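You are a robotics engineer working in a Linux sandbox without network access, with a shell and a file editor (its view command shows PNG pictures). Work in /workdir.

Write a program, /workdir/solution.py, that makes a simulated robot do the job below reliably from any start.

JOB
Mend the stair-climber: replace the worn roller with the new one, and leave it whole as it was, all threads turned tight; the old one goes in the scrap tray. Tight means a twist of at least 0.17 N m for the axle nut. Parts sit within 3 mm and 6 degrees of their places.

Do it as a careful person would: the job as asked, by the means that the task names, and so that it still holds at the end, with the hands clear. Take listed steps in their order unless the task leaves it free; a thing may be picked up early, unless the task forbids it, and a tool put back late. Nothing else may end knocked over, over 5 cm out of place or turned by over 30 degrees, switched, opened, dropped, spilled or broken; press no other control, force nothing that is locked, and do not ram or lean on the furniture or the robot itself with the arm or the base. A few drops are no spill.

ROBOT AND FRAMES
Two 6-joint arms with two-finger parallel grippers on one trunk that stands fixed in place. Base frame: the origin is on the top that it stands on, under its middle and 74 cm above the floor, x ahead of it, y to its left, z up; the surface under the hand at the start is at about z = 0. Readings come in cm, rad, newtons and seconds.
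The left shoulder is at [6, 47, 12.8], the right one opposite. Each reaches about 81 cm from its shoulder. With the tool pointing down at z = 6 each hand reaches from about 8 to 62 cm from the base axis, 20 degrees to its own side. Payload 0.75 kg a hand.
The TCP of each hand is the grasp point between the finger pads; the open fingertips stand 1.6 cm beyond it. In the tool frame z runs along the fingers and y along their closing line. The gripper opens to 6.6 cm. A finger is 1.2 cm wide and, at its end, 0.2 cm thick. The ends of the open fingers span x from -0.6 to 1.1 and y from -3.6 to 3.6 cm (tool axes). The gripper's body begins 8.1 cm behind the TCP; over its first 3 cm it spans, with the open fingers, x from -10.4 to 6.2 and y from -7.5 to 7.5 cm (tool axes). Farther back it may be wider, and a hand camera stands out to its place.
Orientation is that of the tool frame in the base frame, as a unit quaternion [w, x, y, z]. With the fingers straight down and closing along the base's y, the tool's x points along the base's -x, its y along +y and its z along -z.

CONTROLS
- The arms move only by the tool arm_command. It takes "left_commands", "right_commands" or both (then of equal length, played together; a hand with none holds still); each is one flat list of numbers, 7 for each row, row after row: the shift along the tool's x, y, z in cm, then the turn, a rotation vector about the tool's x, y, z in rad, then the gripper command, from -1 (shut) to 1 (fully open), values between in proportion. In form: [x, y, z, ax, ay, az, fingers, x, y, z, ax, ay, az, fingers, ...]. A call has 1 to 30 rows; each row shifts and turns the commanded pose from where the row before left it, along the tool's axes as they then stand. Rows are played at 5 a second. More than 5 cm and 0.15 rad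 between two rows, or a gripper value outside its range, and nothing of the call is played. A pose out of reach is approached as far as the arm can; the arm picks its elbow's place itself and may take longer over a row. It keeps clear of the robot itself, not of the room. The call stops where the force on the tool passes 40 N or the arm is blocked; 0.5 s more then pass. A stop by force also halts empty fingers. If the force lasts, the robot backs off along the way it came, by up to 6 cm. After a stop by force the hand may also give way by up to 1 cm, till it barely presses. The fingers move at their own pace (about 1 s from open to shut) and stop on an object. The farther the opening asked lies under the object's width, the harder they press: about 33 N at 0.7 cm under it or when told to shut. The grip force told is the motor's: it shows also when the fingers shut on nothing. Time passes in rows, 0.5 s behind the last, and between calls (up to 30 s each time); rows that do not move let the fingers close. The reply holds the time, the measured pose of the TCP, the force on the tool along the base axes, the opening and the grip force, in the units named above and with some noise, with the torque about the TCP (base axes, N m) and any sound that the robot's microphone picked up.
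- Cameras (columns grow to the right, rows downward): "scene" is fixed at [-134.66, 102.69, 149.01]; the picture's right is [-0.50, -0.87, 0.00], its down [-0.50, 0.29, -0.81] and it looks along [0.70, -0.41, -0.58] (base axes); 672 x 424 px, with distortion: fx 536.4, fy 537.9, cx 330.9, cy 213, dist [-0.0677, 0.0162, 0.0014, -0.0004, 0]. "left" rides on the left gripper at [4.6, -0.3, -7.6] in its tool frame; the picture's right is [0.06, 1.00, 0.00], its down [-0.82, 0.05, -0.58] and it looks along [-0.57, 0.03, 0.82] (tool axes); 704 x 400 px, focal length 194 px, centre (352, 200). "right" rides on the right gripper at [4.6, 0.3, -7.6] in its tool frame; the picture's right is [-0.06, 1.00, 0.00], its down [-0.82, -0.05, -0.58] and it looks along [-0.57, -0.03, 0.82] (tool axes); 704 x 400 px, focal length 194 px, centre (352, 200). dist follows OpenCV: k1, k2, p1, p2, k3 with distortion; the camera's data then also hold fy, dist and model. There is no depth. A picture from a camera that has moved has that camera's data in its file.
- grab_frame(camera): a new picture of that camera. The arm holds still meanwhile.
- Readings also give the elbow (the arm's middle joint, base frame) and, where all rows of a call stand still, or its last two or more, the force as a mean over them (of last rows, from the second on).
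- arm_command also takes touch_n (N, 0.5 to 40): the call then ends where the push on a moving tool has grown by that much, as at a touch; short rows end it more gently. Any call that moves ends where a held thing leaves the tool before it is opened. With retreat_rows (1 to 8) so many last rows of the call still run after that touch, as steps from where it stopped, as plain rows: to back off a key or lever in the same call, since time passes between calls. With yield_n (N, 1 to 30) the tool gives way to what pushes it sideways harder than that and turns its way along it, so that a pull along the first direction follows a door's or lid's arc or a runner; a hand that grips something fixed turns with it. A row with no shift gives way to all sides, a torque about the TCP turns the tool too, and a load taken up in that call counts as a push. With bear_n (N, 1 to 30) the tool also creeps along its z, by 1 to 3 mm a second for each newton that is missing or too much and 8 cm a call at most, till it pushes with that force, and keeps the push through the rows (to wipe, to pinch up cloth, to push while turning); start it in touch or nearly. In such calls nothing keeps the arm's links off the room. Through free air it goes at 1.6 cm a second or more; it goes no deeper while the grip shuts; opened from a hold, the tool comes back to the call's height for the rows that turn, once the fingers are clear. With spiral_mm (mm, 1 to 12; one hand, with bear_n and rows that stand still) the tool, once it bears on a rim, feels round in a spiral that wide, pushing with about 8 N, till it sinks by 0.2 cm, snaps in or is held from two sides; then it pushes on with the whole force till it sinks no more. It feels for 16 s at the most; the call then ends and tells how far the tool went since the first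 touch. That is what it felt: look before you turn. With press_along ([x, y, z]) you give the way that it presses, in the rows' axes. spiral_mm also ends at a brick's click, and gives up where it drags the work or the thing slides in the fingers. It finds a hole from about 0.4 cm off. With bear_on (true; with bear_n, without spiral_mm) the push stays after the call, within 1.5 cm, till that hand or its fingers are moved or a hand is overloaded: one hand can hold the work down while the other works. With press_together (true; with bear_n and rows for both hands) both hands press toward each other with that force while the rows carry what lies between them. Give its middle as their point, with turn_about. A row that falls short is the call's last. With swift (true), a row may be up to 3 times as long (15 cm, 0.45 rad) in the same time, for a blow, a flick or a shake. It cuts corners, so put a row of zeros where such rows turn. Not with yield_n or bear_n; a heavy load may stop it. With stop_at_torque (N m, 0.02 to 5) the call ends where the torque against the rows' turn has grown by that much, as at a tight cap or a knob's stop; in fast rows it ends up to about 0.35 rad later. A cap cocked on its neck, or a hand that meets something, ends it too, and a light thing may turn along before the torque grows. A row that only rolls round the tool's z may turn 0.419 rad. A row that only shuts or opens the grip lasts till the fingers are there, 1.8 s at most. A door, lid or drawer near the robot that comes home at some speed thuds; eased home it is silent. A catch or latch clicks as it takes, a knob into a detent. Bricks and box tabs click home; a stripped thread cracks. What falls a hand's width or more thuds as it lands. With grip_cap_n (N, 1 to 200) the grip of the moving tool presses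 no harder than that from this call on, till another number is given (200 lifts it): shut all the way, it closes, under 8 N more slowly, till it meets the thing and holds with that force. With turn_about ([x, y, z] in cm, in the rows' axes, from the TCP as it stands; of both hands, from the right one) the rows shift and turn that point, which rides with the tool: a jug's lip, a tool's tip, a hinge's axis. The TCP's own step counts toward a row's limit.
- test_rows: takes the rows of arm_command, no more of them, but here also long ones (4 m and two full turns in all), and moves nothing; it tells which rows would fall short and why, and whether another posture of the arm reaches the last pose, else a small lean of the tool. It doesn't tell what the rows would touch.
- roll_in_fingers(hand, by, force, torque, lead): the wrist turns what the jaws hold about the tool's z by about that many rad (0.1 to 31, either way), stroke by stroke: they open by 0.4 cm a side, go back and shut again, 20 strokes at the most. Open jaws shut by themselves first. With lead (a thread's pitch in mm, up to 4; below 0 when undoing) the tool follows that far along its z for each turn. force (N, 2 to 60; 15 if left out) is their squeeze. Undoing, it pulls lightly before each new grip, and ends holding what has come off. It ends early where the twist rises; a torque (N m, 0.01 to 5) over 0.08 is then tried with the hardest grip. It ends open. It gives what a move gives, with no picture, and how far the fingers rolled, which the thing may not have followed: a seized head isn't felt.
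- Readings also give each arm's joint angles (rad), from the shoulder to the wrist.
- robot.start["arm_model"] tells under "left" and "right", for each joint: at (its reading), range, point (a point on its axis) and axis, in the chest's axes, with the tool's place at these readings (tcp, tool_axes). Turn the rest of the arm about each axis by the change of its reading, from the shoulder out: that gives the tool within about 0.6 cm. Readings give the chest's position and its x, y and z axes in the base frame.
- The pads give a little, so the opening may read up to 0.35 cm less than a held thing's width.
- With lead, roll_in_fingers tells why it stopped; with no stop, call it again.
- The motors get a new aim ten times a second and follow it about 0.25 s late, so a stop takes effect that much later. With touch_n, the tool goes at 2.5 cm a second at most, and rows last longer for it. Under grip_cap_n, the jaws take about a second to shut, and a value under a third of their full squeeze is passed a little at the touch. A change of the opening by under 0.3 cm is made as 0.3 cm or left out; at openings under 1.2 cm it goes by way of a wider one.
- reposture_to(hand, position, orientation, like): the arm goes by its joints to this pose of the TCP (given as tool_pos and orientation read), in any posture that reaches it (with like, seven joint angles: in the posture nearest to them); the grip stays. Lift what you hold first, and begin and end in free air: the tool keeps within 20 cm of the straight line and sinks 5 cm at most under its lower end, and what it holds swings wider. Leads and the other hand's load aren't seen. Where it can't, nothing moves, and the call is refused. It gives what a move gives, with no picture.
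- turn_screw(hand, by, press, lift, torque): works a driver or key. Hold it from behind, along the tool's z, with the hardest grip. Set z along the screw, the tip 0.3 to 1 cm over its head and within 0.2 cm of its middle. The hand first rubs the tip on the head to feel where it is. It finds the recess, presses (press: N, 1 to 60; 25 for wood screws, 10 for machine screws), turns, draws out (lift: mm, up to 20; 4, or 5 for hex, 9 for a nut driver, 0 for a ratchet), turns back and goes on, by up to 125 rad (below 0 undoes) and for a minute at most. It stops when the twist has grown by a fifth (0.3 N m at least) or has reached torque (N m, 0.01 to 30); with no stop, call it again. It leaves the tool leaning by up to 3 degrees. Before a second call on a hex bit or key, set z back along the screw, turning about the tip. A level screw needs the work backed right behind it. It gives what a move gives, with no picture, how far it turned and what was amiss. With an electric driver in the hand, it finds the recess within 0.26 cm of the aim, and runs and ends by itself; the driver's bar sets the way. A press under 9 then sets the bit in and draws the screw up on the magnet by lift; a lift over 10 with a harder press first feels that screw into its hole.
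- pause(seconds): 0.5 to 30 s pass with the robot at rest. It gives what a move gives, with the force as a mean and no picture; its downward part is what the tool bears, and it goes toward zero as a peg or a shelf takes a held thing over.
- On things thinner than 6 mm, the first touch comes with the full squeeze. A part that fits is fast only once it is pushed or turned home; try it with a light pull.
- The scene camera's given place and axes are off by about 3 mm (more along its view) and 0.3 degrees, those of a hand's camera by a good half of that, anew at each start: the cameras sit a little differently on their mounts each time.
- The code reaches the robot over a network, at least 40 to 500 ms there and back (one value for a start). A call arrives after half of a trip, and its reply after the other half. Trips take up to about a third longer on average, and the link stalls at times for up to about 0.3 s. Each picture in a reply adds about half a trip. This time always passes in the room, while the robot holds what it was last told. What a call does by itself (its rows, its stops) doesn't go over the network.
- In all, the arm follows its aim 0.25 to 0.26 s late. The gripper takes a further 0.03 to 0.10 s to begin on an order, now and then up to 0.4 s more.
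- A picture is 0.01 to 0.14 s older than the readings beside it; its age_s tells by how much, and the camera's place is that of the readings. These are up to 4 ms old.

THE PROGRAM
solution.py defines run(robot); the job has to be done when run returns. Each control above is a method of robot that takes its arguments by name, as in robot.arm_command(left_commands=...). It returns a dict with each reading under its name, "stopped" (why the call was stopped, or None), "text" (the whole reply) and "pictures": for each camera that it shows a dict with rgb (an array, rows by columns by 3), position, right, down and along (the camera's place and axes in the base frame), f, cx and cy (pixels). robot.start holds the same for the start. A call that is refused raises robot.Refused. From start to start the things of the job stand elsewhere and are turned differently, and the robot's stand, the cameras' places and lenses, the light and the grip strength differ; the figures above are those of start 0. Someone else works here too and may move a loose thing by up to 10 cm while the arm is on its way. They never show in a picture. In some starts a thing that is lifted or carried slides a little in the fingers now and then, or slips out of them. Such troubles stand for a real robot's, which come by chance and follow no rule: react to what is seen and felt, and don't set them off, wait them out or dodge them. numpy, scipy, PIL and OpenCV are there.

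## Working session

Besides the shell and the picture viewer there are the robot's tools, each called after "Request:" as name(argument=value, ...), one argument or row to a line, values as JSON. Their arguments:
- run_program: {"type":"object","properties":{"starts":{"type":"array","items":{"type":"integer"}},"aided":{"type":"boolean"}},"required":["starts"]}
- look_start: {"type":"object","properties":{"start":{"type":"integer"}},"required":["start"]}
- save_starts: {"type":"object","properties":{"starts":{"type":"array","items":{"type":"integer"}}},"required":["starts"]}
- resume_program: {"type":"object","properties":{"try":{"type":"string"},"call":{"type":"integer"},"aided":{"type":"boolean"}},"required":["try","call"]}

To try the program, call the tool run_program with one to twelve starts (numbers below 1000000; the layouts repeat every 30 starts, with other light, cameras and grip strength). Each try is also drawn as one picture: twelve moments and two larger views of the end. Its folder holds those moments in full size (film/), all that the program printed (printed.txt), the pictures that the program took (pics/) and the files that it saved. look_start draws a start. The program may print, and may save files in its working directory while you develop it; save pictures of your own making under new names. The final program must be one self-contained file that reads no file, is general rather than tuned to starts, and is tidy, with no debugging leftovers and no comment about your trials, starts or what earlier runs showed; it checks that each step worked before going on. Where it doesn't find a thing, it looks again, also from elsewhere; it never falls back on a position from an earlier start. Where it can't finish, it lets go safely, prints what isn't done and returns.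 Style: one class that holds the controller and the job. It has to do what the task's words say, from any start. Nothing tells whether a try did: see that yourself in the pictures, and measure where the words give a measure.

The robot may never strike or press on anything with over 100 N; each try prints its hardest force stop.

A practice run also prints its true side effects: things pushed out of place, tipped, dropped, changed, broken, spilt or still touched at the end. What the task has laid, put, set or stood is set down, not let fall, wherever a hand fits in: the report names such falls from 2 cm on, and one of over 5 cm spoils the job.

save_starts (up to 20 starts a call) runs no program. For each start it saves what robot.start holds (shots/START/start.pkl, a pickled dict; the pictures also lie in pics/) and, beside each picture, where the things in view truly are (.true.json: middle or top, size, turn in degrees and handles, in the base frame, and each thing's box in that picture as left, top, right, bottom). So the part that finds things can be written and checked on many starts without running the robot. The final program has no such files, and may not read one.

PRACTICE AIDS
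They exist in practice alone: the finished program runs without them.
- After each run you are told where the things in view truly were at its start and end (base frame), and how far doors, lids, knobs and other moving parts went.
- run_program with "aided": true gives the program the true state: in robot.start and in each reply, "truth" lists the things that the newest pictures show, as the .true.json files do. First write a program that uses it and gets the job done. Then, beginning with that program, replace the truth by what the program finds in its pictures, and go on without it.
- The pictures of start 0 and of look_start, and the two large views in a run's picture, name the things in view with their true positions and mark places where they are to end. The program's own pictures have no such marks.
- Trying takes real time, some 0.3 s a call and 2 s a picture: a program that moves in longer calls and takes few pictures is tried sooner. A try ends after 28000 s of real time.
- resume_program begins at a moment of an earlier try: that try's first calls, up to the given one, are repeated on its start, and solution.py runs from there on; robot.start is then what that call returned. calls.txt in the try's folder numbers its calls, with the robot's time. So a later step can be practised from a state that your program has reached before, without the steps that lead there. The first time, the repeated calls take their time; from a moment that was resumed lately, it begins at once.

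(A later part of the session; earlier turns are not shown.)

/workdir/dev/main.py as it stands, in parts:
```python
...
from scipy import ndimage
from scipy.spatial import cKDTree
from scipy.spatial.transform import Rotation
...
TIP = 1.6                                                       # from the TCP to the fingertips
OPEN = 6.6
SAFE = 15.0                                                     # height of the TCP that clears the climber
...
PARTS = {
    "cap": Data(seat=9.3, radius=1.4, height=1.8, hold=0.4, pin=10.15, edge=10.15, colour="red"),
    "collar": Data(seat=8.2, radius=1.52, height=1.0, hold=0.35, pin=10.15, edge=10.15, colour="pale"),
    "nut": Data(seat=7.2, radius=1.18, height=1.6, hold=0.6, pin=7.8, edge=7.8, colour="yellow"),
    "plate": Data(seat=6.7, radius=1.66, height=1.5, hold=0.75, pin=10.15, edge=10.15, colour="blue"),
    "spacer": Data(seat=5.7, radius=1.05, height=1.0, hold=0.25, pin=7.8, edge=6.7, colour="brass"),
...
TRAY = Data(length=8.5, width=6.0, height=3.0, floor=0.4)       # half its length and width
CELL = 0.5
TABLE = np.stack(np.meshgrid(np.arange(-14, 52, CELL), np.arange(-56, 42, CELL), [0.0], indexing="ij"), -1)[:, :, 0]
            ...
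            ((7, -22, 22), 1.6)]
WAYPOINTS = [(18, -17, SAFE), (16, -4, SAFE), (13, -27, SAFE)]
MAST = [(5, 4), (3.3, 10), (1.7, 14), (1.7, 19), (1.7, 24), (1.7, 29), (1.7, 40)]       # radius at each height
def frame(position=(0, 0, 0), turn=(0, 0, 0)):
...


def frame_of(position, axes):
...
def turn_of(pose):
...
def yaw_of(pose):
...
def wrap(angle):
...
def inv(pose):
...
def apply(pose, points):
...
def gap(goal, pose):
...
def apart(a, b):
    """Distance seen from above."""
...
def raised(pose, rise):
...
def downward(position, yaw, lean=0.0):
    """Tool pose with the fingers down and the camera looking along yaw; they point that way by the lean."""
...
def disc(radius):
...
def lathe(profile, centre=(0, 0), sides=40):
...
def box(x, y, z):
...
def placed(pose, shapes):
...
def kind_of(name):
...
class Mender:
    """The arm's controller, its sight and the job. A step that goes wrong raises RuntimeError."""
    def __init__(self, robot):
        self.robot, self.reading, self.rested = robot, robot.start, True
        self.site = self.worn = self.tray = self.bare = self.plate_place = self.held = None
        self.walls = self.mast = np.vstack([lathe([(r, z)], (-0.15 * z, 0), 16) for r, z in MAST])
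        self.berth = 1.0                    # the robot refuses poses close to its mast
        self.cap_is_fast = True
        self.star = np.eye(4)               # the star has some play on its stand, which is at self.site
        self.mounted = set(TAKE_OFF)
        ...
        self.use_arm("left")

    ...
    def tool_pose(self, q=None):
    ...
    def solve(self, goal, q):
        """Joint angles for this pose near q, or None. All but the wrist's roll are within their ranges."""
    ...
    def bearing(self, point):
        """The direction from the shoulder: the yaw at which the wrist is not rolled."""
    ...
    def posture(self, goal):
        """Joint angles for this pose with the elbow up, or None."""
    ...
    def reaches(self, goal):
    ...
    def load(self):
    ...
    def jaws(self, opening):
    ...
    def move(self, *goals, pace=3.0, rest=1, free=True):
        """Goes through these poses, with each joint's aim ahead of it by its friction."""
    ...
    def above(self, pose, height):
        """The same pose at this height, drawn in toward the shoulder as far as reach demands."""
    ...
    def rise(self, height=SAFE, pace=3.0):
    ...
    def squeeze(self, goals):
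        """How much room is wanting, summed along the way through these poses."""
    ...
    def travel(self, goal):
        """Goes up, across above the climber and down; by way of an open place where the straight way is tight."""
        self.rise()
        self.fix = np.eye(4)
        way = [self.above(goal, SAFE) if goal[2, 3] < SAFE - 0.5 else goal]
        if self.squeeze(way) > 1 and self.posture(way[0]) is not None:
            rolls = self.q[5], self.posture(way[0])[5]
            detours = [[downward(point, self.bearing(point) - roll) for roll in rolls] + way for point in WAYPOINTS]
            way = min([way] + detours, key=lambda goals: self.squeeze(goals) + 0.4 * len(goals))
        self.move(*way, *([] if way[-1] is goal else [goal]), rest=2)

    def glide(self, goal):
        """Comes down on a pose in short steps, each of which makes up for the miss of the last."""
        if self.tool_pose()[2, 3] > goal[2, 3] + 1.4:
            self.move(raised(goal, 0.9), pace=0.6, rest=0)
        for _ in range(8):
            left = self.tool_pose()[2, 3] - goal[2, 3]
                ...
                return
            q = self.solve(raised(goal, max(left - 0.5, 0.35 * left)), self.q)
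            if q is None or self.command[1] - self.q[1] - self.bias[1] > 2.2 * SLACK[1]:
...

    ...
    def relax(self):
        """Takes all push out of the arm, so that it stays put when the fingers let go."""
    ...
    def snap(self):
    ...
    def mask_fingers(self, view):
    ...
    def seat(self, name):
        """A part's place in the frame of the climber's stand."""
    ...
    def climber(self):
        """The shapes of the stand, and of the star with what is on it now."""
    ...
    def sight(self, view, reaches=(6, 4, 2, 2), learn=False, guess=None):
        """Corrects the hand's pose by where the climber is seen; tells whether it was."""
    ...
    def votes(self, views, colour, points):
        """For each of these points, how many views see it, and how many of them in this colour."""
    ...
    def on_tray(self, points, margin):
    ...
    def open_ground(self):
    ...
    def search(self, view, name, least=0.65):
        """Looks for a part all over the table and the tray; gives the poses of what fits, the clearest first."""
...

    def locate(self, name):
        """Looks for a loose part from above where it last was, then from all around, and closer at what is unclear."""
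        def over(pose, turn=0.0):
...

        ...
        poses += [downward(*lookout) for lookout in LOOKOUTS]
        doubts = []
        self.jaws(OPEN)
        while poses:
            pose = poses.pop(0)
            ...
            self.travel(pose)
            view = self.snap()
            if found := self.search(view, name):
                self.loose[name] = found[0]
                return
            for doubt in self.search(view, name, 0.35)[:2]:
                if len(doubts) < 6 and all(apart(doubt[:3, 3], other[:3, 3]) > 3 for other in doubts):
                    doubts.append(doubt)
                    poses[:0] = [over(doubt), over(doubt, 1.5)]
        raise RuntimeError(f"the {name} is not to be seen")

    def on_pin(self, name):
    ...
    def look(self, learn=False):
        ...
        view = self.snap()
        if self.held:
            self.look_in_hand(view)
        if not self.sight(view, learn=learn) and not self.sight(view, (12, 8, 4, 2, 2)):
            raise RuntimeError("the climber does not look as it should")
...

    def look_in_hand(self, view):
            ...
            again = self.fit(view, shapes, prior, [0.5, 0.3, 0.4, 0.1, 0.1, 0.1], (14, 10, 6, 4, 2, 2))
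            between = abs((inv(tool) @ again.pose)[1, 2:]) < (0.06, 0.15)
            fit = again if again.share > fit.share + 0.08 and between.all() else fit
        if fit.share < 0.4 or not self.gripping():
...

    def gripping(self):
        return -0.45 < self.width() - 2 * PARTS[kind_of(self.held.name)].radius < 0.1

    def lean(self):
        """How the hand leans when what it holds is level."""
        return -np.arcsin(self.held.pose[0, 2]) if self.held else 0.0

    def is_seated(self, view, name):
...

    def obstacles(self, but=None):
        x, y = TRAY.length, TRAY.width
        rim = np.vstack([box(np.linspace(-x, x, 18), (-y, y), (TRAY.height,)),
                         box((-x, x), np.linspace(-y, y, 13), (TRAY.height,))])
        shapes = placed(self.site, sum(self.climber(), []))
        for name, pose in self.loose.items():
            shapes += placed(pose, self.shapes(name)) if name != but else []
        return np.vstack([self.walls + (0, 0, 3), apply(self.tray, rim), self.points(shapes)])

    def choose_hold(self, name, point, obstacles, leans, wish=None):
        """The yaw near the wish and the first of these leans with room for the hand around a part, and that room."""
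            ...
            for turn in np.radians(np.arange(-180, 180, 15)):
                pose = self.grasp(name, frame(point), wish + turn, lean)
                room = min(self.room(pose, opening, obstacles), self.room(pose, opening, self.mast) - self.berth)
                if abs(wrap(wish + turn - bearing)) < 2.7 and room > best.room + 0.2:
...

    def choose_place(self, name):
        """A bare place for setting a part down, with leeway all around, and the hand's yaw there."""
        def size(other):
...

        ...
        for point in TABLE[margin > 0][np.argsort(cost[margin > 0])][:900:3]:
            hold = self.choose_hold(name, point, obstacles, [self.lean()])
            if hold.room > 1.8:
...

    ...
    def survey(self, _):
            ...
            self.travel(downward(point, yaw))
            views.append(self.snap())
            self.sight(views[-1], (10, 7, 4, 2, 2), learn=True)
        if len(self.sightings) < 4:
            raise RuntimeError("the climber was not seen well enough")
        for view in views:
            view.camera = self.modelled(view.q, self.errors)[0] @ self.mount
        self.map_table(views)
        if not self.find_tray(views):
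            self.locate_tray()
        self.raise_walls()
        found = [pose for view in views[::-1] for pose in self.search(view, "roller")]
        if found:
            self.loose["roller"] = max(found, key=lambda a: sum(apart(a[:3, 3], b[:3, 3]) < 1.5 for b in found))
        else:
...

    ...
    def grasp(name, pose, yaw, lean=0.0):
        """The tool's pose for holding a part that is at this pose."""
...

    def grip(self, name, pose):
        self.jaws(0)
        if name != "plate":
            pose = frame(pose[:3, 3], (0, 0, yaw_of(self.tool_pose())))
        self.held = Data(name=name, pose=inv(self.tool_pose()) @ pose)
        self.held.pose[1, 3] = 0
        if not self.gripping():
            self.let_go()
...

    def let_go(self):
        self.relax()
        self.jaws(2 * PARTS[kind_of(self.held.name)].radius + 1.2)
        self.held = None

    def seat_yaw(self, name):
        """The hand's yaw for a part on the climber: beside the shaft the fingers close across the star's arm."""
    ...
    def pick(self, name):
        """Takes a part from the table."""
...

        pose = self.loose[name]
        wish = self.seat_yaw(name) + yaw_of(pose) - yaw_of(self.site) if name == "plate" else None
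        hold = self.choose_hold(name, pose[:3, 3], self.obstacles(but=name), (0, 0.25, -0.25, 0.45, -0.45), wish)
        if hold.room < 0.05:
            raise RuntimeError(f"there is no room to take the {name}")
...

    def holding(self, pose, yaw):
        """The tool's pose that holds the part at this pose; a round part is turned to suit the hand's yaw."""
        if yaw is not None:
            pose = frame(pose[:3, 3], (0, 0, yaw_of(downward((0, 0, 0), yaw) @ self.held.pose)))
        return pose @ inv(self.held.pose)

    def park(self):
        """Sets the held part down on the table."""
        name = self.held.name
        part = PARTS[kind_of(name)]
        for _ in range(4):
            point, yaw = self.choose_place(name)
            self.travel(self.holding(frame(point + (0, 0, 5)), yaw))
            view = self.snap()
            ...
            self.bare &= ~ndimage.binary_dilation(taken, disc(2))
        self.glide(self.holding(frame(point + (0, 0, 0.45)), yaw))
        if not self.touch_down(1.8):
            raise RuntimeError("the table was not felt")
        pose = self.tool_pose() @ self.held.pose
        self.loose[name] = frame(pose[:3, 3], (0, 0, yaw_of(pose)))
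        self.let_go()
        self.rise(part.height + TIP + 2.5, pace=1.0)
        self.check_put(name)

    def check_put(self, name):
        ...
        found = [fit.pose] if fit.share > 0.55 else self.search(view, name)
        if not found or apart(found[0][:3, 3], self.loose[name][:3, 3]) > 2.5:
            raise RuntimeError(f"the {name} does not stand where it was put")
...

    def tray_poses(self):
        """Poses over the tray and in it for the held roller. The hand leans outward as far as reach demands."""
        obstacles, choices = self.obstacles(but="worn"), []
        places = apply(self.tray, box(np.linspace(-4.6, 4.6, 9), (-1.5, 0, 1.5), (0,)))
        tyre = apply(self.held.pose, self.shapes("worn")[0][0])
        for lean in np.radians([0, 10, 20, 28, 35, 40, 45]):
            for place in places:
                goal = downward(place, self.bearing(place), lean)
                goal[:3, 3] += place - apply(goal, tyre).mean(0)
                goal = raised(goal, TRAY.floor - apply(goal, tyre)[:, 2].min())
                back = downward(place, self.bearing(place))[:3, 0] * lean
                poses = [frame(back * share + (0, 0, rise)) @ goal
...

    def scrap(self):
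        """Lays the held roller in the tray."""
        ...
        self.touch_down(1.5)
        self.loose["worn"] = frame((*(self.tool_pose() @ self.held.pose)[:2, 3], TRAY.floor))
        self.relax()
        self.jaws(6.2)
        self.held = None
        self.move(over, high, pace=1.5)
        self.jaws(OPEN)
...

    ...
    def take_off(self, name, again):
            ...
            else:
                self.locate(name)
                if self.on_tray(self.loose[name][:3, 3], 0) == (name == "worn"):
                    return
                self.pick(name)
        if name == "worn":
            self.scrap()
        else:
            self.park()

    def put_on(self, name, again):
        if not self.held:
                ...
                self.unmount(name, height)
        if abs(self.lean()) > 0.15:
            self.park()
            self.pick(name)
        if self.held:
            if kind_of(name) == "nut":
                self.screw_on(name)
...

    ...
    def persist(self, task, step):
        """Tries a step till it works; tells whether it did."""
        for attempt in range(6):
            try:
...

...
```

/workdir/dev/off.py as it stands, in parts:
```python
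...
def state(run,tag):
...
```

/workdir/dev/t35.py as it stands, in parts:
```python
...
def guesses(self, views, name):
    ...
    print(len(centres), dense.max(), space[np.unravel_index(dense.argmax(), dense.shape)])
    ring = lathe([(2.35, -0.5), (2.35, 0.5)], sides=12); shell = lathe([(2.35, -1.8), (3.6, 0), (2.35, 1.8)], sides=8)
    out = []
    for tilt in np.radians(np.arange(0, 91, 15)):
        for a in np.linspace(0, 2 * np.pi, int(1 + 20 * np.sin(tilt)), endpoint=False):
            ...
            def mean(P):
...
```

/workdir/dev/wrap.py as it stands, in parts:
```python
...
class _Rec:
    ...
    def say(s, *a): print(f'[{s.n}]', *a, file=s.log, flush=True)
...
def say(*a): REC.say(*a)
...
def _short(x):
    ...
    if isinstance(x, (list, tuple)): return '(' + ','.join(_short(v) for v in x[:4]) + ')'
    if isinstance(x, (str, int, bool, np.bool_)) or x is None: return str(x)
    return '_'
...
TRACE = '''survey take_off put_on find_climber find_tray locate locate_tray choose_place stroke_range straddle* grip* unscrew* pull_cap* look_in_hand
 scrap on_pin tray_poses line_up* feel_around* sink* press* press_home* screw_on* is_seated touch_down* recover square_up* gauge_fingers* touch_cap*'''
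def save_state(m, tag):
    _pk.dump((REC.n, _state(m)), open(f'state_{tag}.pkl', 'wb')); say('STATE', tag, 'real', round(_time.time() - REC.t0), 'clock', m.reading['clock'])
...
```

View /workdir/m.png

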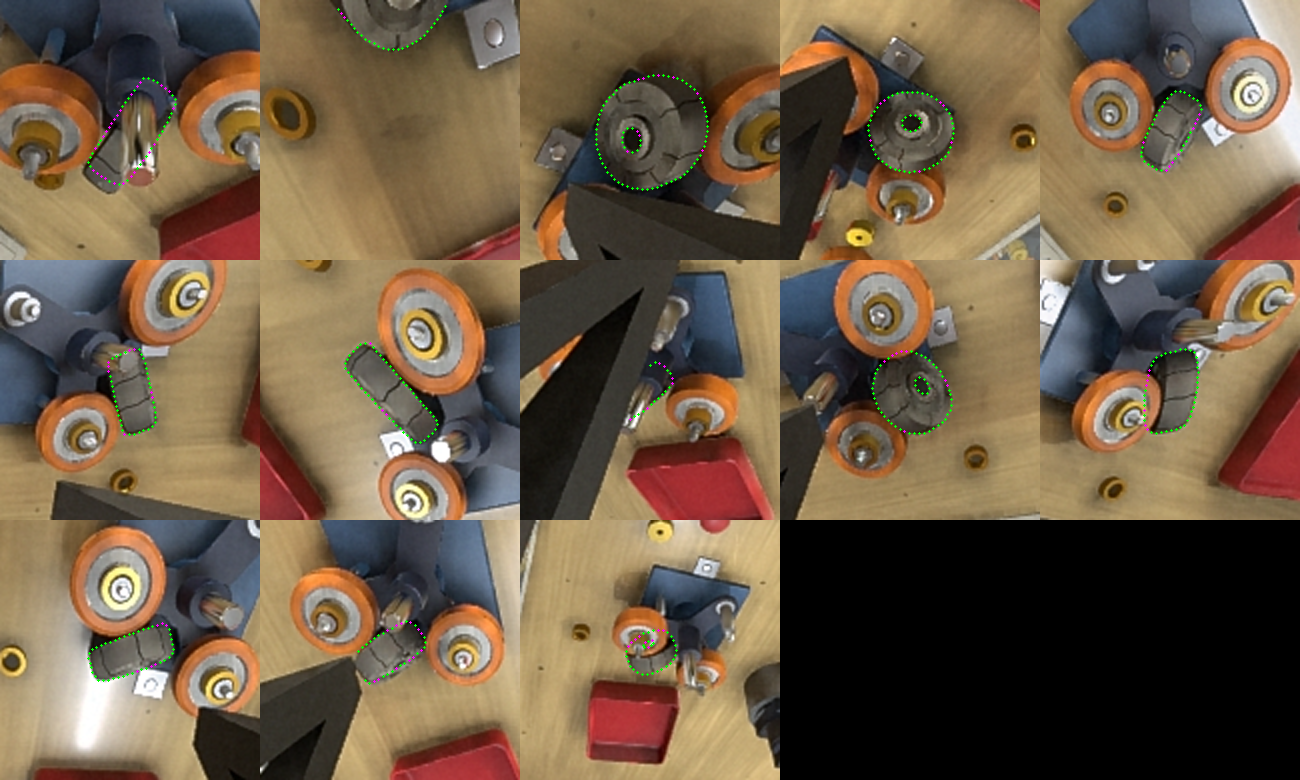

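```bash
cd /workdir/dev && cp main.py main_v9c.py && python - <<'EOF'
s=open('main.py').read()
def rep(a,b,n=1):
    global s
    assert s.count(a)==n,(a,s.count(a))
    s=s.replace(a,b)
rep("from scipy.spatial import cKDTree","from scipy.spatial import Delaunay, cKDTree")
rep('''WAYPOINTS = [(18, -17, SAFE), (16, -4, SAFE), (13, -27, SAFE)]''','''WAYPOINTS = [(18, -17), (16, -4), (13, -27)]''')
rep('''        self.cap_is_fast = True
''','''        self.cap_is_fast, self.scrapped = True, False
''')
rep('''        self.rise()
        self.fix = np.eye(4)
        way = [self.above(goal, SAFE) if goal[2, 3] < SAFE - 0.5 else goal]
        if self.squeeze(way) > 1 and self.posture(way[0]) is not None:
            rolls = self.q[5], self.posture(way[0])[5]
            detours = [[downward(point, self.bearing(point) - roll) for roll in rolls] + way for point in WAYPOINTS]
''','''        height = SAFE + 3.5 * (self.tilt() > 0.5)
        self.rise(height)
        self.fix = np.eye(4)
        way = [self.above(goal, height) if goal[2, 3] < height - 0.5 else goal]
        if self.squeeze(way) > 1 and self.posture(way[0]) is not None:
            rolls, points = (self.q[5], self.posture(way[0])[5]), [(*point, height) for point in WAYPOINTS]
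            detours = [[downward(point, self.bearing(point) - roll) for roll in rolls] + way for point in points]
''')
rep('''    def glide(self, goal):
        """Comes down on a pose in short steps, each of which makes up for the miss of the last."""
        if self.tool_pose()[2, 3] > goal[2, 3] + 1.4:
            self.move(raised(goal, 0.9), pace=0.6, rest=0)
''','''    def glide(self, goal, along=(0, 0, -1)):
        """Comes down on a pose in short steps, each of which makes up for the miss of the last."""
        slope = np.divide(along, along[2])
        if self.tool_pose()[2, 3] > goal[2, 3] + 1.4:
            self.move(frame(0.9 * slope) @ goal, pace=0.6, rest=0)
''')
rep('''q = self.solve(raised(goal, max(left - 0.5, 0.35 * left)), self.q)''','''q = self.solve(frame(max(left - 0.5, 0.35 * left) * slope) @ goal, self.q)''')
# locate
rep('''        doubts = []
        self.jaws(OPEN)
''','''        views, doubts = [], []
        self.jaws(OPEN)
''')
rep('''            view = self.snap()
            if found := self.search(view, name):
                self.loose[name] = found[0]
                return
            for doubt in self.search(view, name, 0.35)[:2]:
                if len(doubts) < 6 and all(apart(doubt[:3, 3], other[:3, 3]) > 3 for other in doubts):
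                    doubts.append(doubt)
                    poses[:0] = [over(doubt), over(doubt, 1.5)]
        raise RuntimeError(f"the {name} is not to be seen")
''','''            views.append(self.snap())
            if found := self.search(views[-1], name):
                break
            for doubt in self.search(views[-1], name, 0.35)[:2]:
                if len(doubts) < 6 and all(apart(doubt[:3, 3], other[:3, 3]) > 3 for other in doubts):
                    doubts.append(doubt)
                    poses[:0] = [over(doubt), over(doubt, 1.5)]
        else:
            found = self.search_askew(views, name) if name in ("roller", "worn") else []
        if not found:
            raise RuntimeError(f"the {name} is not to be seen")
        self.loose[name] = found[0]
''')
rep('''    def locate(self, name):
''','''    def fit_askew(self, views, name, pose):
        """Fits a roller in any position to several views; gives its pose and how much of it was found."""
        for _ in range(2):
            fits = [self.fit(view, self.shapes(name), pose, [0.4, 0.4, 0.4, 0.12, 0.12, 0.01], (9, 5, 3, 2))
                    for view in views]
            step = np.average([gap(fit.pose, pose) for fit in fits], 0, [1e-6 + f.count * f.share ** 4 for f in fits])
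            pose = frame(pose[:3, 3] + step[:3], turn_of(frame(turn=step[3:]) @ pose))
        return Data(pose=pose, share=np.average([fit.share for fit in fits], 0, [1e-6 + fit.count for fit in fits]))

    def search_askew(self, views, name):
        """Looks for a roller that has not fallen flat, by the ring that its colour fills in the room."""
        for view in views:
            self.mask_fingers(view)
            self.sight(view, (12, 8, 4, 2, 2))
        heights, relief = np.arange(0, 14, CELL), self.relief(name)[..., 2:]
        space = TABLE[:, :, None] + np.outer(heights, (0, 0, 1))
        sightings, hits = self.votes(views, PARTS[name].colour, space)
        filled = hits / (sightings + 1) * (heights >= relief)
        dense = ndimage.uniform_filter(filled, 9) - ndimage.uniform_filter(filled, 21)
        dense *= ndimage.binary_erosion(self.open_ground() & (apart(TABLE, (0, 0)) > 5), disc(2))[..., None]
        dense *= heights < ndimage.maximum_filter(relief, 9) + 3.2
        centres = space.reshape(-1, 3)[np.argsort(-dense, axis=None)[:4000]]
        ring, shell = lathe([(2.35, -0.5), (2.35, 0.5)], sides=12), lathe([(2.35, -1.8), (3.6, 0), (2.35, 1.8)], sides=8)
        guesses = []
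        for tilt in np.radians(np.arange(0, 91, 15)):
            for way in np.linspace(0, 2 * np.pi, int(1 + 20 * np.sin(tilt)), endpoint=False):
                turn = frame(turn=(tilt * np.cos(way), tilt * np.sin(way), 0))
                cells = (centres[:, None] + apply(turn, np.vstack([ring, shell])) - space[0, 0, 0]) / CELL
                inner, outer = np.split(ndimage.map_coordinates(filled, cells.T, order=1), 2)
                score = inner.mean(0) - outer.mean(0)
                guesses.append((score.max(), frame(centres[score.argmax()]) @ turn @ frame((0, 0, -1))))
        guesses.sort(key=lambda guess: -guess[0])
        fits = [self.fit_askew(views, name, pose) for score, pose in guesses[:5] if score > 0.2]
        return [fit.pose for fit in sorted(fits, key=lambda fit: -fit.share) if fit.share > 0.6]

    def locate(self, name):
''')
rep('''            between = abs((inv(tool) @ again.pose)[1, 2:]) < (0.06, 0.15)
''','''            between = abs((inv(tool) @ again.pose - self.held.pose)[1, 2:]) < (0.06, 0.15)
''')
rep('''        return -0.45 < self.width() - 2 * PARTS[kind_of(self.held.name)].radius < 0.1

    def lean(self):
        """How the hand leans when what it holds is level."""
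        return -np.arcsin(self.held.pose[0, 2]) if self.held else 0.0
''','''        return -0.45 < self.width() - self.held.width < 0.1

    def tilt(self):
        """How far the held part hangs askew in the fingers."""
        return np.arccos(min(-self.held.pose[2, 2], 1)) if self.held else 0.0
''')
rep('''    def obstacles(self, but=None):
        x, y = TRAY.length, TRAY.width
        rim = np.vstack([box(np.linspace(-x, x, 18), (-y, y), (TRAY.height,)),
                         box((-x, x), np.linspace(-y, y, 13), (TRAY.height,))])
        shapes = placed(self.site, sum(self.climber(), []))
        for name, pose in self.loose.items():
            shapes += placed(pose, self.shapes(name)) if name != but else []
        return np.vstack([self.walls + (0, 0, 3), apply(self.tray, rim), self.points(shapes)])
''','''    def scene(self, but):
        """The shapes of the climber and of all loose parts but one."""
        loose = [placed(pose, self.shapes(name)) for name, pose in self.loose.items() if name != but]
        return placed(self.site, sum(self.climber(), [])) + sum(loose, [])

    def obstacles(self, but):
        x, y = TRAY.length, TRAY.width
        rim = np.vstack([box(np.linspace(-x, x, 18), (-y, y), (TRAY.height,)),
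                         box((-x, x), np.linspace(-y, y, 13), (TRAY.height,))])
        return np.vstack([self.walls + (0, 0, 3), apply(self.tray, rim), self.points(self.scene(but))])

    def relief(self, but):
        """The table's cells, raised to the top of what stands on them."""
        cells = TABLE + (0, 0, TRAY.floor) * self.on_tray(TABLE, 0)[..., None]
        for cloud, _, _ in self.scene(but):
            under = Delaunay(cloud[:, :2]).find_simplex(TABLE[..., :2]) >= 0
            cells[under, 2] = np.maximum(cells[under, 2], cloud[:, 2].max())
        return cells
''')
rep('''    def choose_hold(self, name, point, obstacles, leans, wish=None):''','''    def choose_hold(self, name, point, obstacles, leans=(0,), wish=None):''')
rep('''                pose = self.grasp(name, frame(point), wish + turn, lean)
''','''                pose = self.setting(point, wish + turn) if self.held else self.grasp(name, frame(point), wish + turn, lean)
''')
rep('''    def choose_place(self, name):
''','''    def choose_askew_hold(self, name):
        """The hold with the most room on a roller that lies askew, across its tyre or on its faces."""
        part, pose = PARTS[name], self.loose[name]
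        relief = self.relief(name)
        obstacles = np.vstack([self.obstacles(name), relief[apart(relief, pose[:3, 3]) < 6]])
        lines = [(spoke, 2 * part.radius, 0.45) for spoke in lathe([(1, 0)], sides=24)]
        lines += [((0, 0, side), part.height, depth) for side in (-1, 1) for depth in (-0.8, -1.6)]
        choices = []
        for line, width, depth in lines:
            y = pose[:3, :3] @ line
            x = np.cross(y, (0, 0, -1)) / max(np.hypot(*y[:2]), 1e-6)
            for lean in (0, 0.3, -0.3, 0.55, -0.55) if abs(y[2]) < 0.7 else ():
                tool = frame_of(apply(pose, (0, 0, part.height / 2)), [x, y, np.cross(x, y)]) @ frame(turn=(0, lean, 0))
                tool, high = (tool @ frame((-0.1, 0, depth - TIP - back)) for back in (0, 5))
                opening = min(width + 1.6, OPEN)
                room = min(self.room(p, opening, obstacles) for p in (tool, high))
                if room > 0.05 and self.room(tool, opening, self.mast) > self.berth:
                    choices.append(Data(pose=tool, high=high, width=width,
                                        cost=0.5 * tool[2, 2] - 0.1 * depth - min(room, 0.8)))
        for choice in sorted(choices, key=lambda choice: choice.cost):
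            if self.reaches(choice.pose) and self.reaches(choice.high):
                return choice
        raise RuntimeError(f"there is no room to take the {name}")

    def choose_place(self, name):
''')
rep("hold = self.choose_hold(name, point, obstacles, [self.lean()])","hold = self.choose_hold(name, point, obstacles)")
rep('''    def grip(self, name, pose):
        self.jaws(0)
        if name != "plate":
            pose = frame(pose[:3, 3], (0, 0, yaw_of(self.tool_pose())))
        self.held = Data(name=name, pose=inv(self.tool_pose()) @ pose)
        self.held.pose[1, 3] = 0
''','''    def grip(self, name, pose, width=None):
        part = PARTS[kind_of(name)]
        self.jaws(0)
        if name != "plate":
            pose = pose @ frame(turn=(0, 0, yaw_of(inv(pose) @ self.tool_pose())))
        self.held = Data(name=name, pose=inv(self.tool_pose()) @ pose, width=width or 2 * part.radius)
        self.held.pose[1, 3] -= apply(self.held.pose, (0, 0, part.height / 2))[1]
''')
rep("self.jaws(2 * PARTS[kind_of(self.held.name)].radius + 1.2)","self.jaws(self.held.width + 1.2)")
rep('''        pose = self.loose[name]
        wish = self.seat_yaw(name)''','''        pose = self.loose[name]
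        if pose[2, 2] < 0.99 or pose[2, 3] > 1:
            return self.pick_askew(name)
        wish = self.seat_yaw(name)''')
rep('''    def holding(self, pose, yaw):
        """The tool's pose that holds the part at this pose; a round part is turned to suit the hand's yaw."""
        if yaw is not None:
            pose = frame(pose[:3, 3], (0, 0, yaw_of(downward((0, 0, 0), yaw) @ self.held.pose)))
        return pose @ inv(self.held.pose)
''','''    def pick_askew(self, name):
        """Takes a roller that stands on edge or leans on something."""
        hold, pose = self.choose_askew_hold(name), self.loose[name]
        self.jaws(hold.width + 1.6)
        self.travel(hold.high)
        view = self.snap()
        self.sight(view)
        fit = self.fit_askew([view], name, pose)
        if fit.share < 0.5:
            raise RuntimeError(f"the {name} is not where it was seen")
        middle = (0, 0, PARTS[name].height / 2)
        shift = frame(apply(fit.pose, middle) - apply(pose, middle))
        goal, along = shift @ hold.pose, hold.pose[:3, 2]
        self.glide(goal @ frame((0, 0, -2.2)), along)
        self.glide(goal, along)
        self.grip(name, shift @ pose, hold.width)
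        self.move(shift @ hold.high, pace=0.6, free=False)
        self.look_in_hand(self.snap())

    def foot(self, tool):
        """The point under the held part's middle, as low as the part reaches, with the tool at this pose."""
        part = PARTS[kind_of(self.held.name)]
        cloud = apply(tool @ self.held.pose, lathe([(0.95 * part.radius, 0), (0.95 * part.radius, part.height)]))
        return np.r_[cloud[:, :2].mean(0), cloud[:, 2].min()]

    def setting(self, point, yaw):
        """The tool's pose that sets the held part on this point, so nearly level that it comes to lie flat."""
        tool = downward((0, 0, 0), yaw)
        hinge = np.cross((tool @ self.held.pose)[:3, 2], (0, 0, 1))
        tool = frame(turn=hinge / (np.linalg.norm(hinge) + 1e-9) * min(self.tilt(), 0.6)) @ tool
        return frame(point - self.foot(tool)) @ tool
''')
rep("self.travel(self.holding(frame(point + (0, 0, 5)), yaw))","self.travel(self.setting(point + (0, 0, 5), yaw))")
rep("self.glide(self.holding(frame(point + (0, 0, 0.45)), yaw))","self.glide(self.setting(point + (0, 0, 0.45), yaw))")
rep('''        pose = self.tool_pose() @ self.held.pose
        self.loose[name] = frame(pose[:3, 3], (0, 0, yaw_of(pose)))
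        self.let_go()
        self.rise(part.height + TIP + 2.5, pace=1.0)
''','''        self.loose[name] = frame(self.foot(self.tool_pose()), (0, 0, yaw_of(self.tool_pose() @ self.held.pose)))
        self.let_go()
        self.move(self.tool_pose() @ frame((0, 0, -part.height - 2.1)), pace=1.0, free=False)
''')
rep("self.loose[name][:3, 3]) > 2.5:","self.loose[name][:3, 3]) > 4:")
rep('''        tyre = apply(self.held.pose, self.shapes("worn")[0][0])
''','')
rep('''                goal = downward(place, self.bearing(place), lean)
                goal[:3, 3] += place - apply(goal, tyre).mean(0)
                goal = raised(goal, TRAY.floor - apply(goal, tyre)[:, 2].min())
''','''                goal = downward(place, self.bearing(place), lean)
                goal[:3, 3] += (*place[:2], TRAY.floor) - self.foot(goal)
''')
rep('''        self.loose["worn"] = frame((*(self.tool_pose() @ self.held.pose)[:2, 3], TRAY.floor))
        self.relax()
        self.jaws(6.2)
        self.held = None
''','''        self.loose["worn"] = frame((*self.foot(self.tool_pose())[:2], TRAY.floor))
        self.relax()
        self.jaws(6.2)
        self.held, self.scrapped = None, True
''')
rep('''        name = self.held.name
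        return self.holding(raised(self.site @ self.seat(name), height), None if name == "plate" else yaw)
''','''        pose = raised(self.site @ self.seat(self.held.name), height)
        if self.held.name != "plate":
            pose = frame(pose[:3, 3], (0, 0, yaw_of(downward((0, 0, 0), yaw) @ self.held.pose)))
        return pose @ inv(self.held.pose)
''')
rep('''                self.locate(name)
                if self.on_tray(self.loose[name][:3, 3], 0) == (name == "worn"):
                    return
                self.pick(name)
        if name == "worn":
            self.scrap()
''','''                self.locate(name)
                in_tray = self.on_tray(self.loose[name][:3, 3], 0)
                if (in_tray and self.scrapped) if name == "worn" else not in_tray:
                    return
                self.scrapped |= in_tray and name == "worn"     # one try to set down again what has fallen in
                self.pick(name)
        if name == "worn":
            self.level_grip()
            self.scrap()
''')
rep('''        if abs(self.lean()) > 0.15:
            self.park()
            self.pick(name)
        if self.held:
''','''        if self.held:
            self.level_grip()
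''')
rep('''    def tray_poses(self):
''','''    def level_grip(self):
        """Sets a part down and takes it anew if it hangs askew."""
        name = self.held.name
        if self.tilt() > 0.15:
            self.park()
            self.pick(name)

    def tray_poses(self):
''')
rep("for attempt in range(6):","for attempt in range(8):")
open('main.py','w').write(s)
EOF
awk 'length>120{print FILENAME":"FNR": "length}' main.py
cat > t37.py <<'EOF'
from off import *
import time
run='026_start49'; ns=[364,368,370,373,375,377,379,381,383,386,388,390,392,394]
m=state(run,'take_offspacer'); m.mounted.discard('worn')
views=[load(run,n)[1] for n in ns]
t=time.time(); F=m.search_askew(views,'worn'); print(time.time()-t)
for p in F: print(apply(p,(0,0,1)),p[:3,2],np.degrees(np.arccos(p[2,2])))
print('roller',m.search_askew(views,'roller'))
m.loose['worn']=F[0]; t=time.time(); h=m.choose_askew_hold('worn'); print(time.time()-t,h)
print([p[:3,3] for p in m.search(load(run,394)[1],'worn')])
m.held=Data(name='worn',pose=inv(h.pose)@F[0],width=h.width); print(m.tilt())
t=time.time(); p,y=m.choose_place('worn'); print(time.time()-t,p,y,m.setting(p,y), (m.setting(p,y)@m.held.pose)[:3,2])
EOF
python t37.py
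```

```text
main.py:879: 121
main.py:1038: 123
3.1127028465270996
[20.62 -6.31  3.54] [-0.44  0.82  0.38] 67.95620533459561
[20.61 -6.34  3.65] [-0.44  0.83  0.36] 69.19455795908176
[20.61 -6.36  3.64] [-0.42  0.83  0.35] 69.29933982767895
[20.62 -6.41  3.73] [-0.47  0.83  0.31] 72.10766114496965
[20.58 -6.36  3.45] [ 0.46 -0.85 -0.27] 105.41381742827592
roller [array([[  1.  ,   0.  ,   0.02,  24.88],
       [  0.  ,   1.  ,  -0.01, -26.77],
       [ -0.02,   0.01,   1.  ,  -0.01],
       [  0.  ,   0.  ,   0.  ,   1.  ]]), array([[  1.  ,   0.  ,   0.02,  24.88],
       [ -0.  ,   1.  ,   0.  , -26.79],
       [ -0.02,  -0.  ,   1.  ,   0.02],
       [  0.  ,   0.  ,   0.  ,   1.  ]]), array([[  1.  ,  -0.  ,   0.01,  24.89],
       [  0.  ,   1.  ,  -0.  , -26.78],
       [ -0.01,   0.  ,   1.  ,  -0.  ],
       [  0.  ,   0.  ,   0.  ,   1.  ]]), array([[  1.  ,   0.  ,   0.04,  24.85],
       [ -0.  ,   1.  ,  -0.01, -26.76],
       [ -0.04,   0.01,   1.  ,   0.03],
       [  0.  ,   0.  ,   0.  ,   1.  ]]), array([[  1.  ,  -0.  ,   0.01,  24.9 ],
       [  0.  ,   1.  ,  -0.01, -26.77],
       [ -0.01,   0.01,   1.  ,  -0.03],
       [  0.  ,   0.  ,   0.  ,   1.  ]])]
0.8027150630950928 namespace(pose=array([[-0.62,  0.72, -0.31, 21.04],
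       [ 0.79,  0.57, -0.24, -6.11],
       [ 0.  , -0.39, -0.92,  4.59],
       [ 0.  ,  0.  ,  0.  ,  1.  ]]), high=array([[-0.62,  0.72, -0.31, 22.59],
       [ 0.79,  0.57, -0.24, -4.89],
       [ 0.  , -0.39, -0.92,  9.19],
       [ 0.  ,  0.  ,  0.  ,  1.  ]]), width=5.56, cost=np.float64(-1.3044525309583732))
[]
1.150054831312366
0.04639744758605957 [ 25.5 -53.    0. ] -0.29844008757025947 [[ -0.79   0.29  -0.54  26.2 ]
 [  0.24   0.96   0.17 -53.22]
 [  0.56  -0.    -0.83   3.12]
 [  0.     0.     0.     1.  ]] [-0.5   0.15  0.85]
```

```bash
cd /workdir/dev && python - <<'EOF'
s=open('main.py').read()
def rep(a,b,n=1):
    global s
    assert s.count(a)==n,(a,s.count(a))
    s=s.replace(a,b)
rep('''        ring, shell = lathe([(2.35, -0.5), (2.35, 0.5)], sides=12), lathe([(2.35, -1.8), (3.6, 0), (2.35, 1.8)], sides=8)
''','''        ring = lathe([(2.35, -0.5), (2.35, 0.5)], sides=12)
        shell = lathe([(2.35, -1.8), (3.6, 0), (2.35, 1.8)], sides=8)
''')
rep('''                pose = self.setting(point, wish + turn) if self.held else self.grasp(name, frame(point), wish + turn, lean)
                room = min(self.room(pose, opening, obstacles), self.room(pose, opening, self.mast) - self.berth)
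                if abs(wrap(wish + turn - bearing)) < 2.7 and room > best.room + 0.2:
                    choices.append(Data(yaw=wish + turn, lean=lean, room=room, pose=pose,
                                        cost=0.1 * abs(turn) - min(room, 2.5)))
''','''                yaw = wish + turn
                pose = self.setting(point, yaw) if self.held else self.grasp(name, frame(point), yaw, lean)
                room = min(self.room(pose, opening, obstacles), self.room(pose, opening, self.mast) - self.berth)
                if abs(wrap(yaw - bearing)) < 2.7 and room > best.room + 0.2:
                    choices.append(Data(yaw=yaw, lean=lean, room=room, pose=pose, cost=0.1 * abs(turn) - min(room, 2.5)))
''')
rep('''        hold, pose = self.choose_askew_hold(name), self.loose[name]
        self.jaws(hold.width + 1.6)
''','''        hold, pose, part = self.choose_askew_hold(name), self.loose[name], PARTS[name]
        along, middle = hold.pose[:3, 2], (0, 0, part.height / 2)
        if pose[:3, 2] @ along > 0:
            pose = pose @ frame((0, 0, part.height), (np.pi, 0, 0))
        self.jaws(hold.width + 1.6)
''')
rep('''        middle = (0, 0, PARTS[name].height / 2)
        shift = frame(apply(fit.pose, middle) - apply(pose, middle))
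        goal, along = shift @ hold.pose, hold.pose[:3, 2]
        self.glide(goal @ frame((0, 0, -2.2)), along)
        self.glide(goal, along)
''','''        shift = frame(apply(fit.pose, middle) - apply(pose, middle))
        for back in (2.2, 0):
            self.glide(shift @ hold.pose @ frame((0, 0, -back)), along)
''')
open('main.py','w').write(s)
w=open('wrap.py').read()
w=w.replace("gauge_fingers* touch_cap*'''","gauge_fingers* touch_cap*\n search_askew choose_askew_hold pick_askew* check_put'''")
w=w.replace("    if isinstance(x, (str, int,","    if isinstance(x, Data): return '{' + ' '.join(k + '=' + _short(v) + (str(v[:3, 2]) if k == 'pose' else '') for k, v in vars(x).items() if k != 'high') + '}'\n    if isinstance(x, (str, int,")
open('wrap.py','w').write(w)
EOF
awk 'length>120{print FILENAME":"FNR": "length}' main.py
cat > drop2.py <<'EOF'


# ======================= forced tumbles of the rollers (test only)
_T = Data(left={'worn': 2, 'roller': 2}, rng=None)
def _tumble(self):
    name = self.held.name
    if _T.left.get(name, 0) <= 0: return
    _T.left[name] -= 1; r = _T.rng
    a, d = r.uniform(0, 6.28), 8.5 * np.sqrt(r.uniform(0.02, 1))
    p = self.site[:3, 3] + (d * np.cos(a), d * np.sin(a), SAFE); p[0] = max(p[0], 12)
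    yaw = self.bearing(p) + r.uniform(-0.5, 0.5); step = np.array([0, r.choice([-1, 1]) * 3.0, 0])
    self.travel(downward(p - step, yaw))
    self.opening = OPEN; self.move(downward(p + step, yaw), pace=1.5, rest=3); self.jaws(0)
    self.snap(); say('DROP', name, p - self.site[:3, 3])
    raise RuntimeError('forced drop')
_scrap0, _line0, _loc0 = Mender.scrap, Mender.line_up, Mender.locate
def _scrap(self): _tumble(self); _scrap0(self)
def _line_up(self, yaw): _tumble(self); _line0(self, yaw)
def _locate(self, name):
    try: _loc0(self, name)
    finally: say('TRUTH', name, [(t['centre'], t['tilt']) for t in (REC.truth or []) if t['name'] == {'worn': 'worn roller'}.get(name, name)], 'SEEN', apply(self.loose[name], (0, 0, 1)) if name in self.loose else None, np.degrees(np.arccos(self.loose[name][2, 2])).round() if name in self.loose else None)
Mender.scrap, Mender.line_up, Mender.locate = _scrap, _line_up, _locate
_run1 = run
def run(robot):
    _T.rng = np.random.default_rng(int(robot.start['pictures']['right']['rgb'][::7, ::7].sum()))
    _run1(robot)
EOF
cat main.py wrap.py drop2.py > ../solution.py; cd .. && python -c "import solution" && python -m pyflakes dev/main.py 2>&1 | head; cd dev; python t29.py 026 2>&1 | cut -c1-170
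```

```text
main.py:1043: 121
python3.13: No module named pyflakes
10 [1, 1, 1] [1. 1.] roller [0.3, 0.1, 0.2, 0.2] holds 3.8 3.0 4.2 3.7 3.7 4.1 4.2 2.8 2
Traceback (most recent call last):
  File "/workdir/dev/t29.py", line 37, in <module>
    marks.append((found[0][:3,3],2.8,H[0].yaw)); ims.append(topview(m,marks,1))
                                                            ~~~~~~~^^^^^^^^^^^
  File "/workdir/dev/off.py", line 35, in topview
    for p in m.obstacles(): cv2.circle(im,px(p),1,(0,0,255) if p[2]>12 else (255,100,0),-1)
             ~~~~~~~~~~~^^
TypeError: Mender.obstacles() missing 1 required positional argument: 'but'
```

```bash
cd /workdir/dev && sed -i 's/for p in m.obstacles():/for p in m.obstacles(None):/' off.py && python - <<'EOF'
s=open('main.py').read()
a='''                    choices.append(Data(yaw=yaw, lean=lean, room=room, pose=pose, cost=0.1 * abs(turn) - min(room, 2.5)))
            choices.sort(key=lambda choice: choice.cost)
'''
assert a in s
s=s.replace(a,'''                    choices.append(Data(yaw=yaw, lean=lean, room=room, pose=pose))
            choices.sort(key=lambda choice: 0.1 * abs(choice.yaw - wish) - min(choice.room, 2.5))
''')
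open('main.py','w').write(s)
EOF
python t29.py 026 2>&1 | cut -c1-170; cat main.py wrap.py drop2.py > ../solution.py; cp main.py main_v10.py
```

```text
10 [1, 1, 1] [1. 1.] roller [0.3, 0.1, 0.2, 0.2] holds 3.8 3.0 4.2 3.7 3.7 4.1 4.2 2.8 2
40 [1, 1, 1] [1. 1.] roller [0.3, 0.2, 0.4, 0.3] holds 3.5 3.2 4.8 2.7 3.8 2.5 3.1 3.5 2
41 [1, 1, 1] [1. 1.] roller [1.1, 1.2] holds 3.7 3.2 5.0 3.1 2.8 2.7 3.9 2.6 2
42 [1, 1, 1] [1. 1.] roller [0.1, 0.1, 0.1, 0.0, 0.1, 0.1] holds 4.2 3.0 4.2 2.6 3.1 2.7 2.7 2.8 2
44 [1, 1, 1] [1. 1.] roller [0.3, 0.1, 0.2, 0.1] holds 2.9 2.5 6.1 2.3 2.7 2.0 2.6 2.5 2
46 [1, 1, 1] [1. 1.] roller [0.3, 0.2, 0.3, 0.2] holds 3.0 2.8 4.1 2.7 2.6 3.1 2.9 3.7 2
47 [1, 1, 1] [1. 1.] roller [0.3, 0.3, 0.2, 0.3, 0.1, 0.0] holds 3.1 1.9 5.9 2.8 2.7 2.6 2.5 2.6 2
48 [1, 1, 1] [1. 1.] roller [0.3, 0.4, 0.6, 0.1] holds 2.5 3.1 7.2 2.6 2.5 2.1 3.3 2.3 2
49 [1, 1, 1] [1. 1.] roller [0.2, 0.1, 0.1, 0.2, 0.2] holds 2.5 2.5 4.3 2.7 2.6 2.0 3.0 2.6 2
50 [1, 1, 1] [1. 1.] roller [0.1, 0.4, 0.4, 0.5] holds 2.9 2.7 7.1 2.3 2.7 2.9 2.5 3.2 2
51 [1, 1, 1] [1. 1.] roller [0.2, 0.2, 0.1, 0.3, 0.2] holds 2.9 2.6 6.3 2.5 3.4 2.6 2.5 3.0 2
52 [1, 1, 1] [1. 1.] roller [0.3, 0.5, 0.4, 0.4, 0.4, 0.3] holds 3.3 2.9 5.4 2.9 2.5 2.5 2.7 3.6 2
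```

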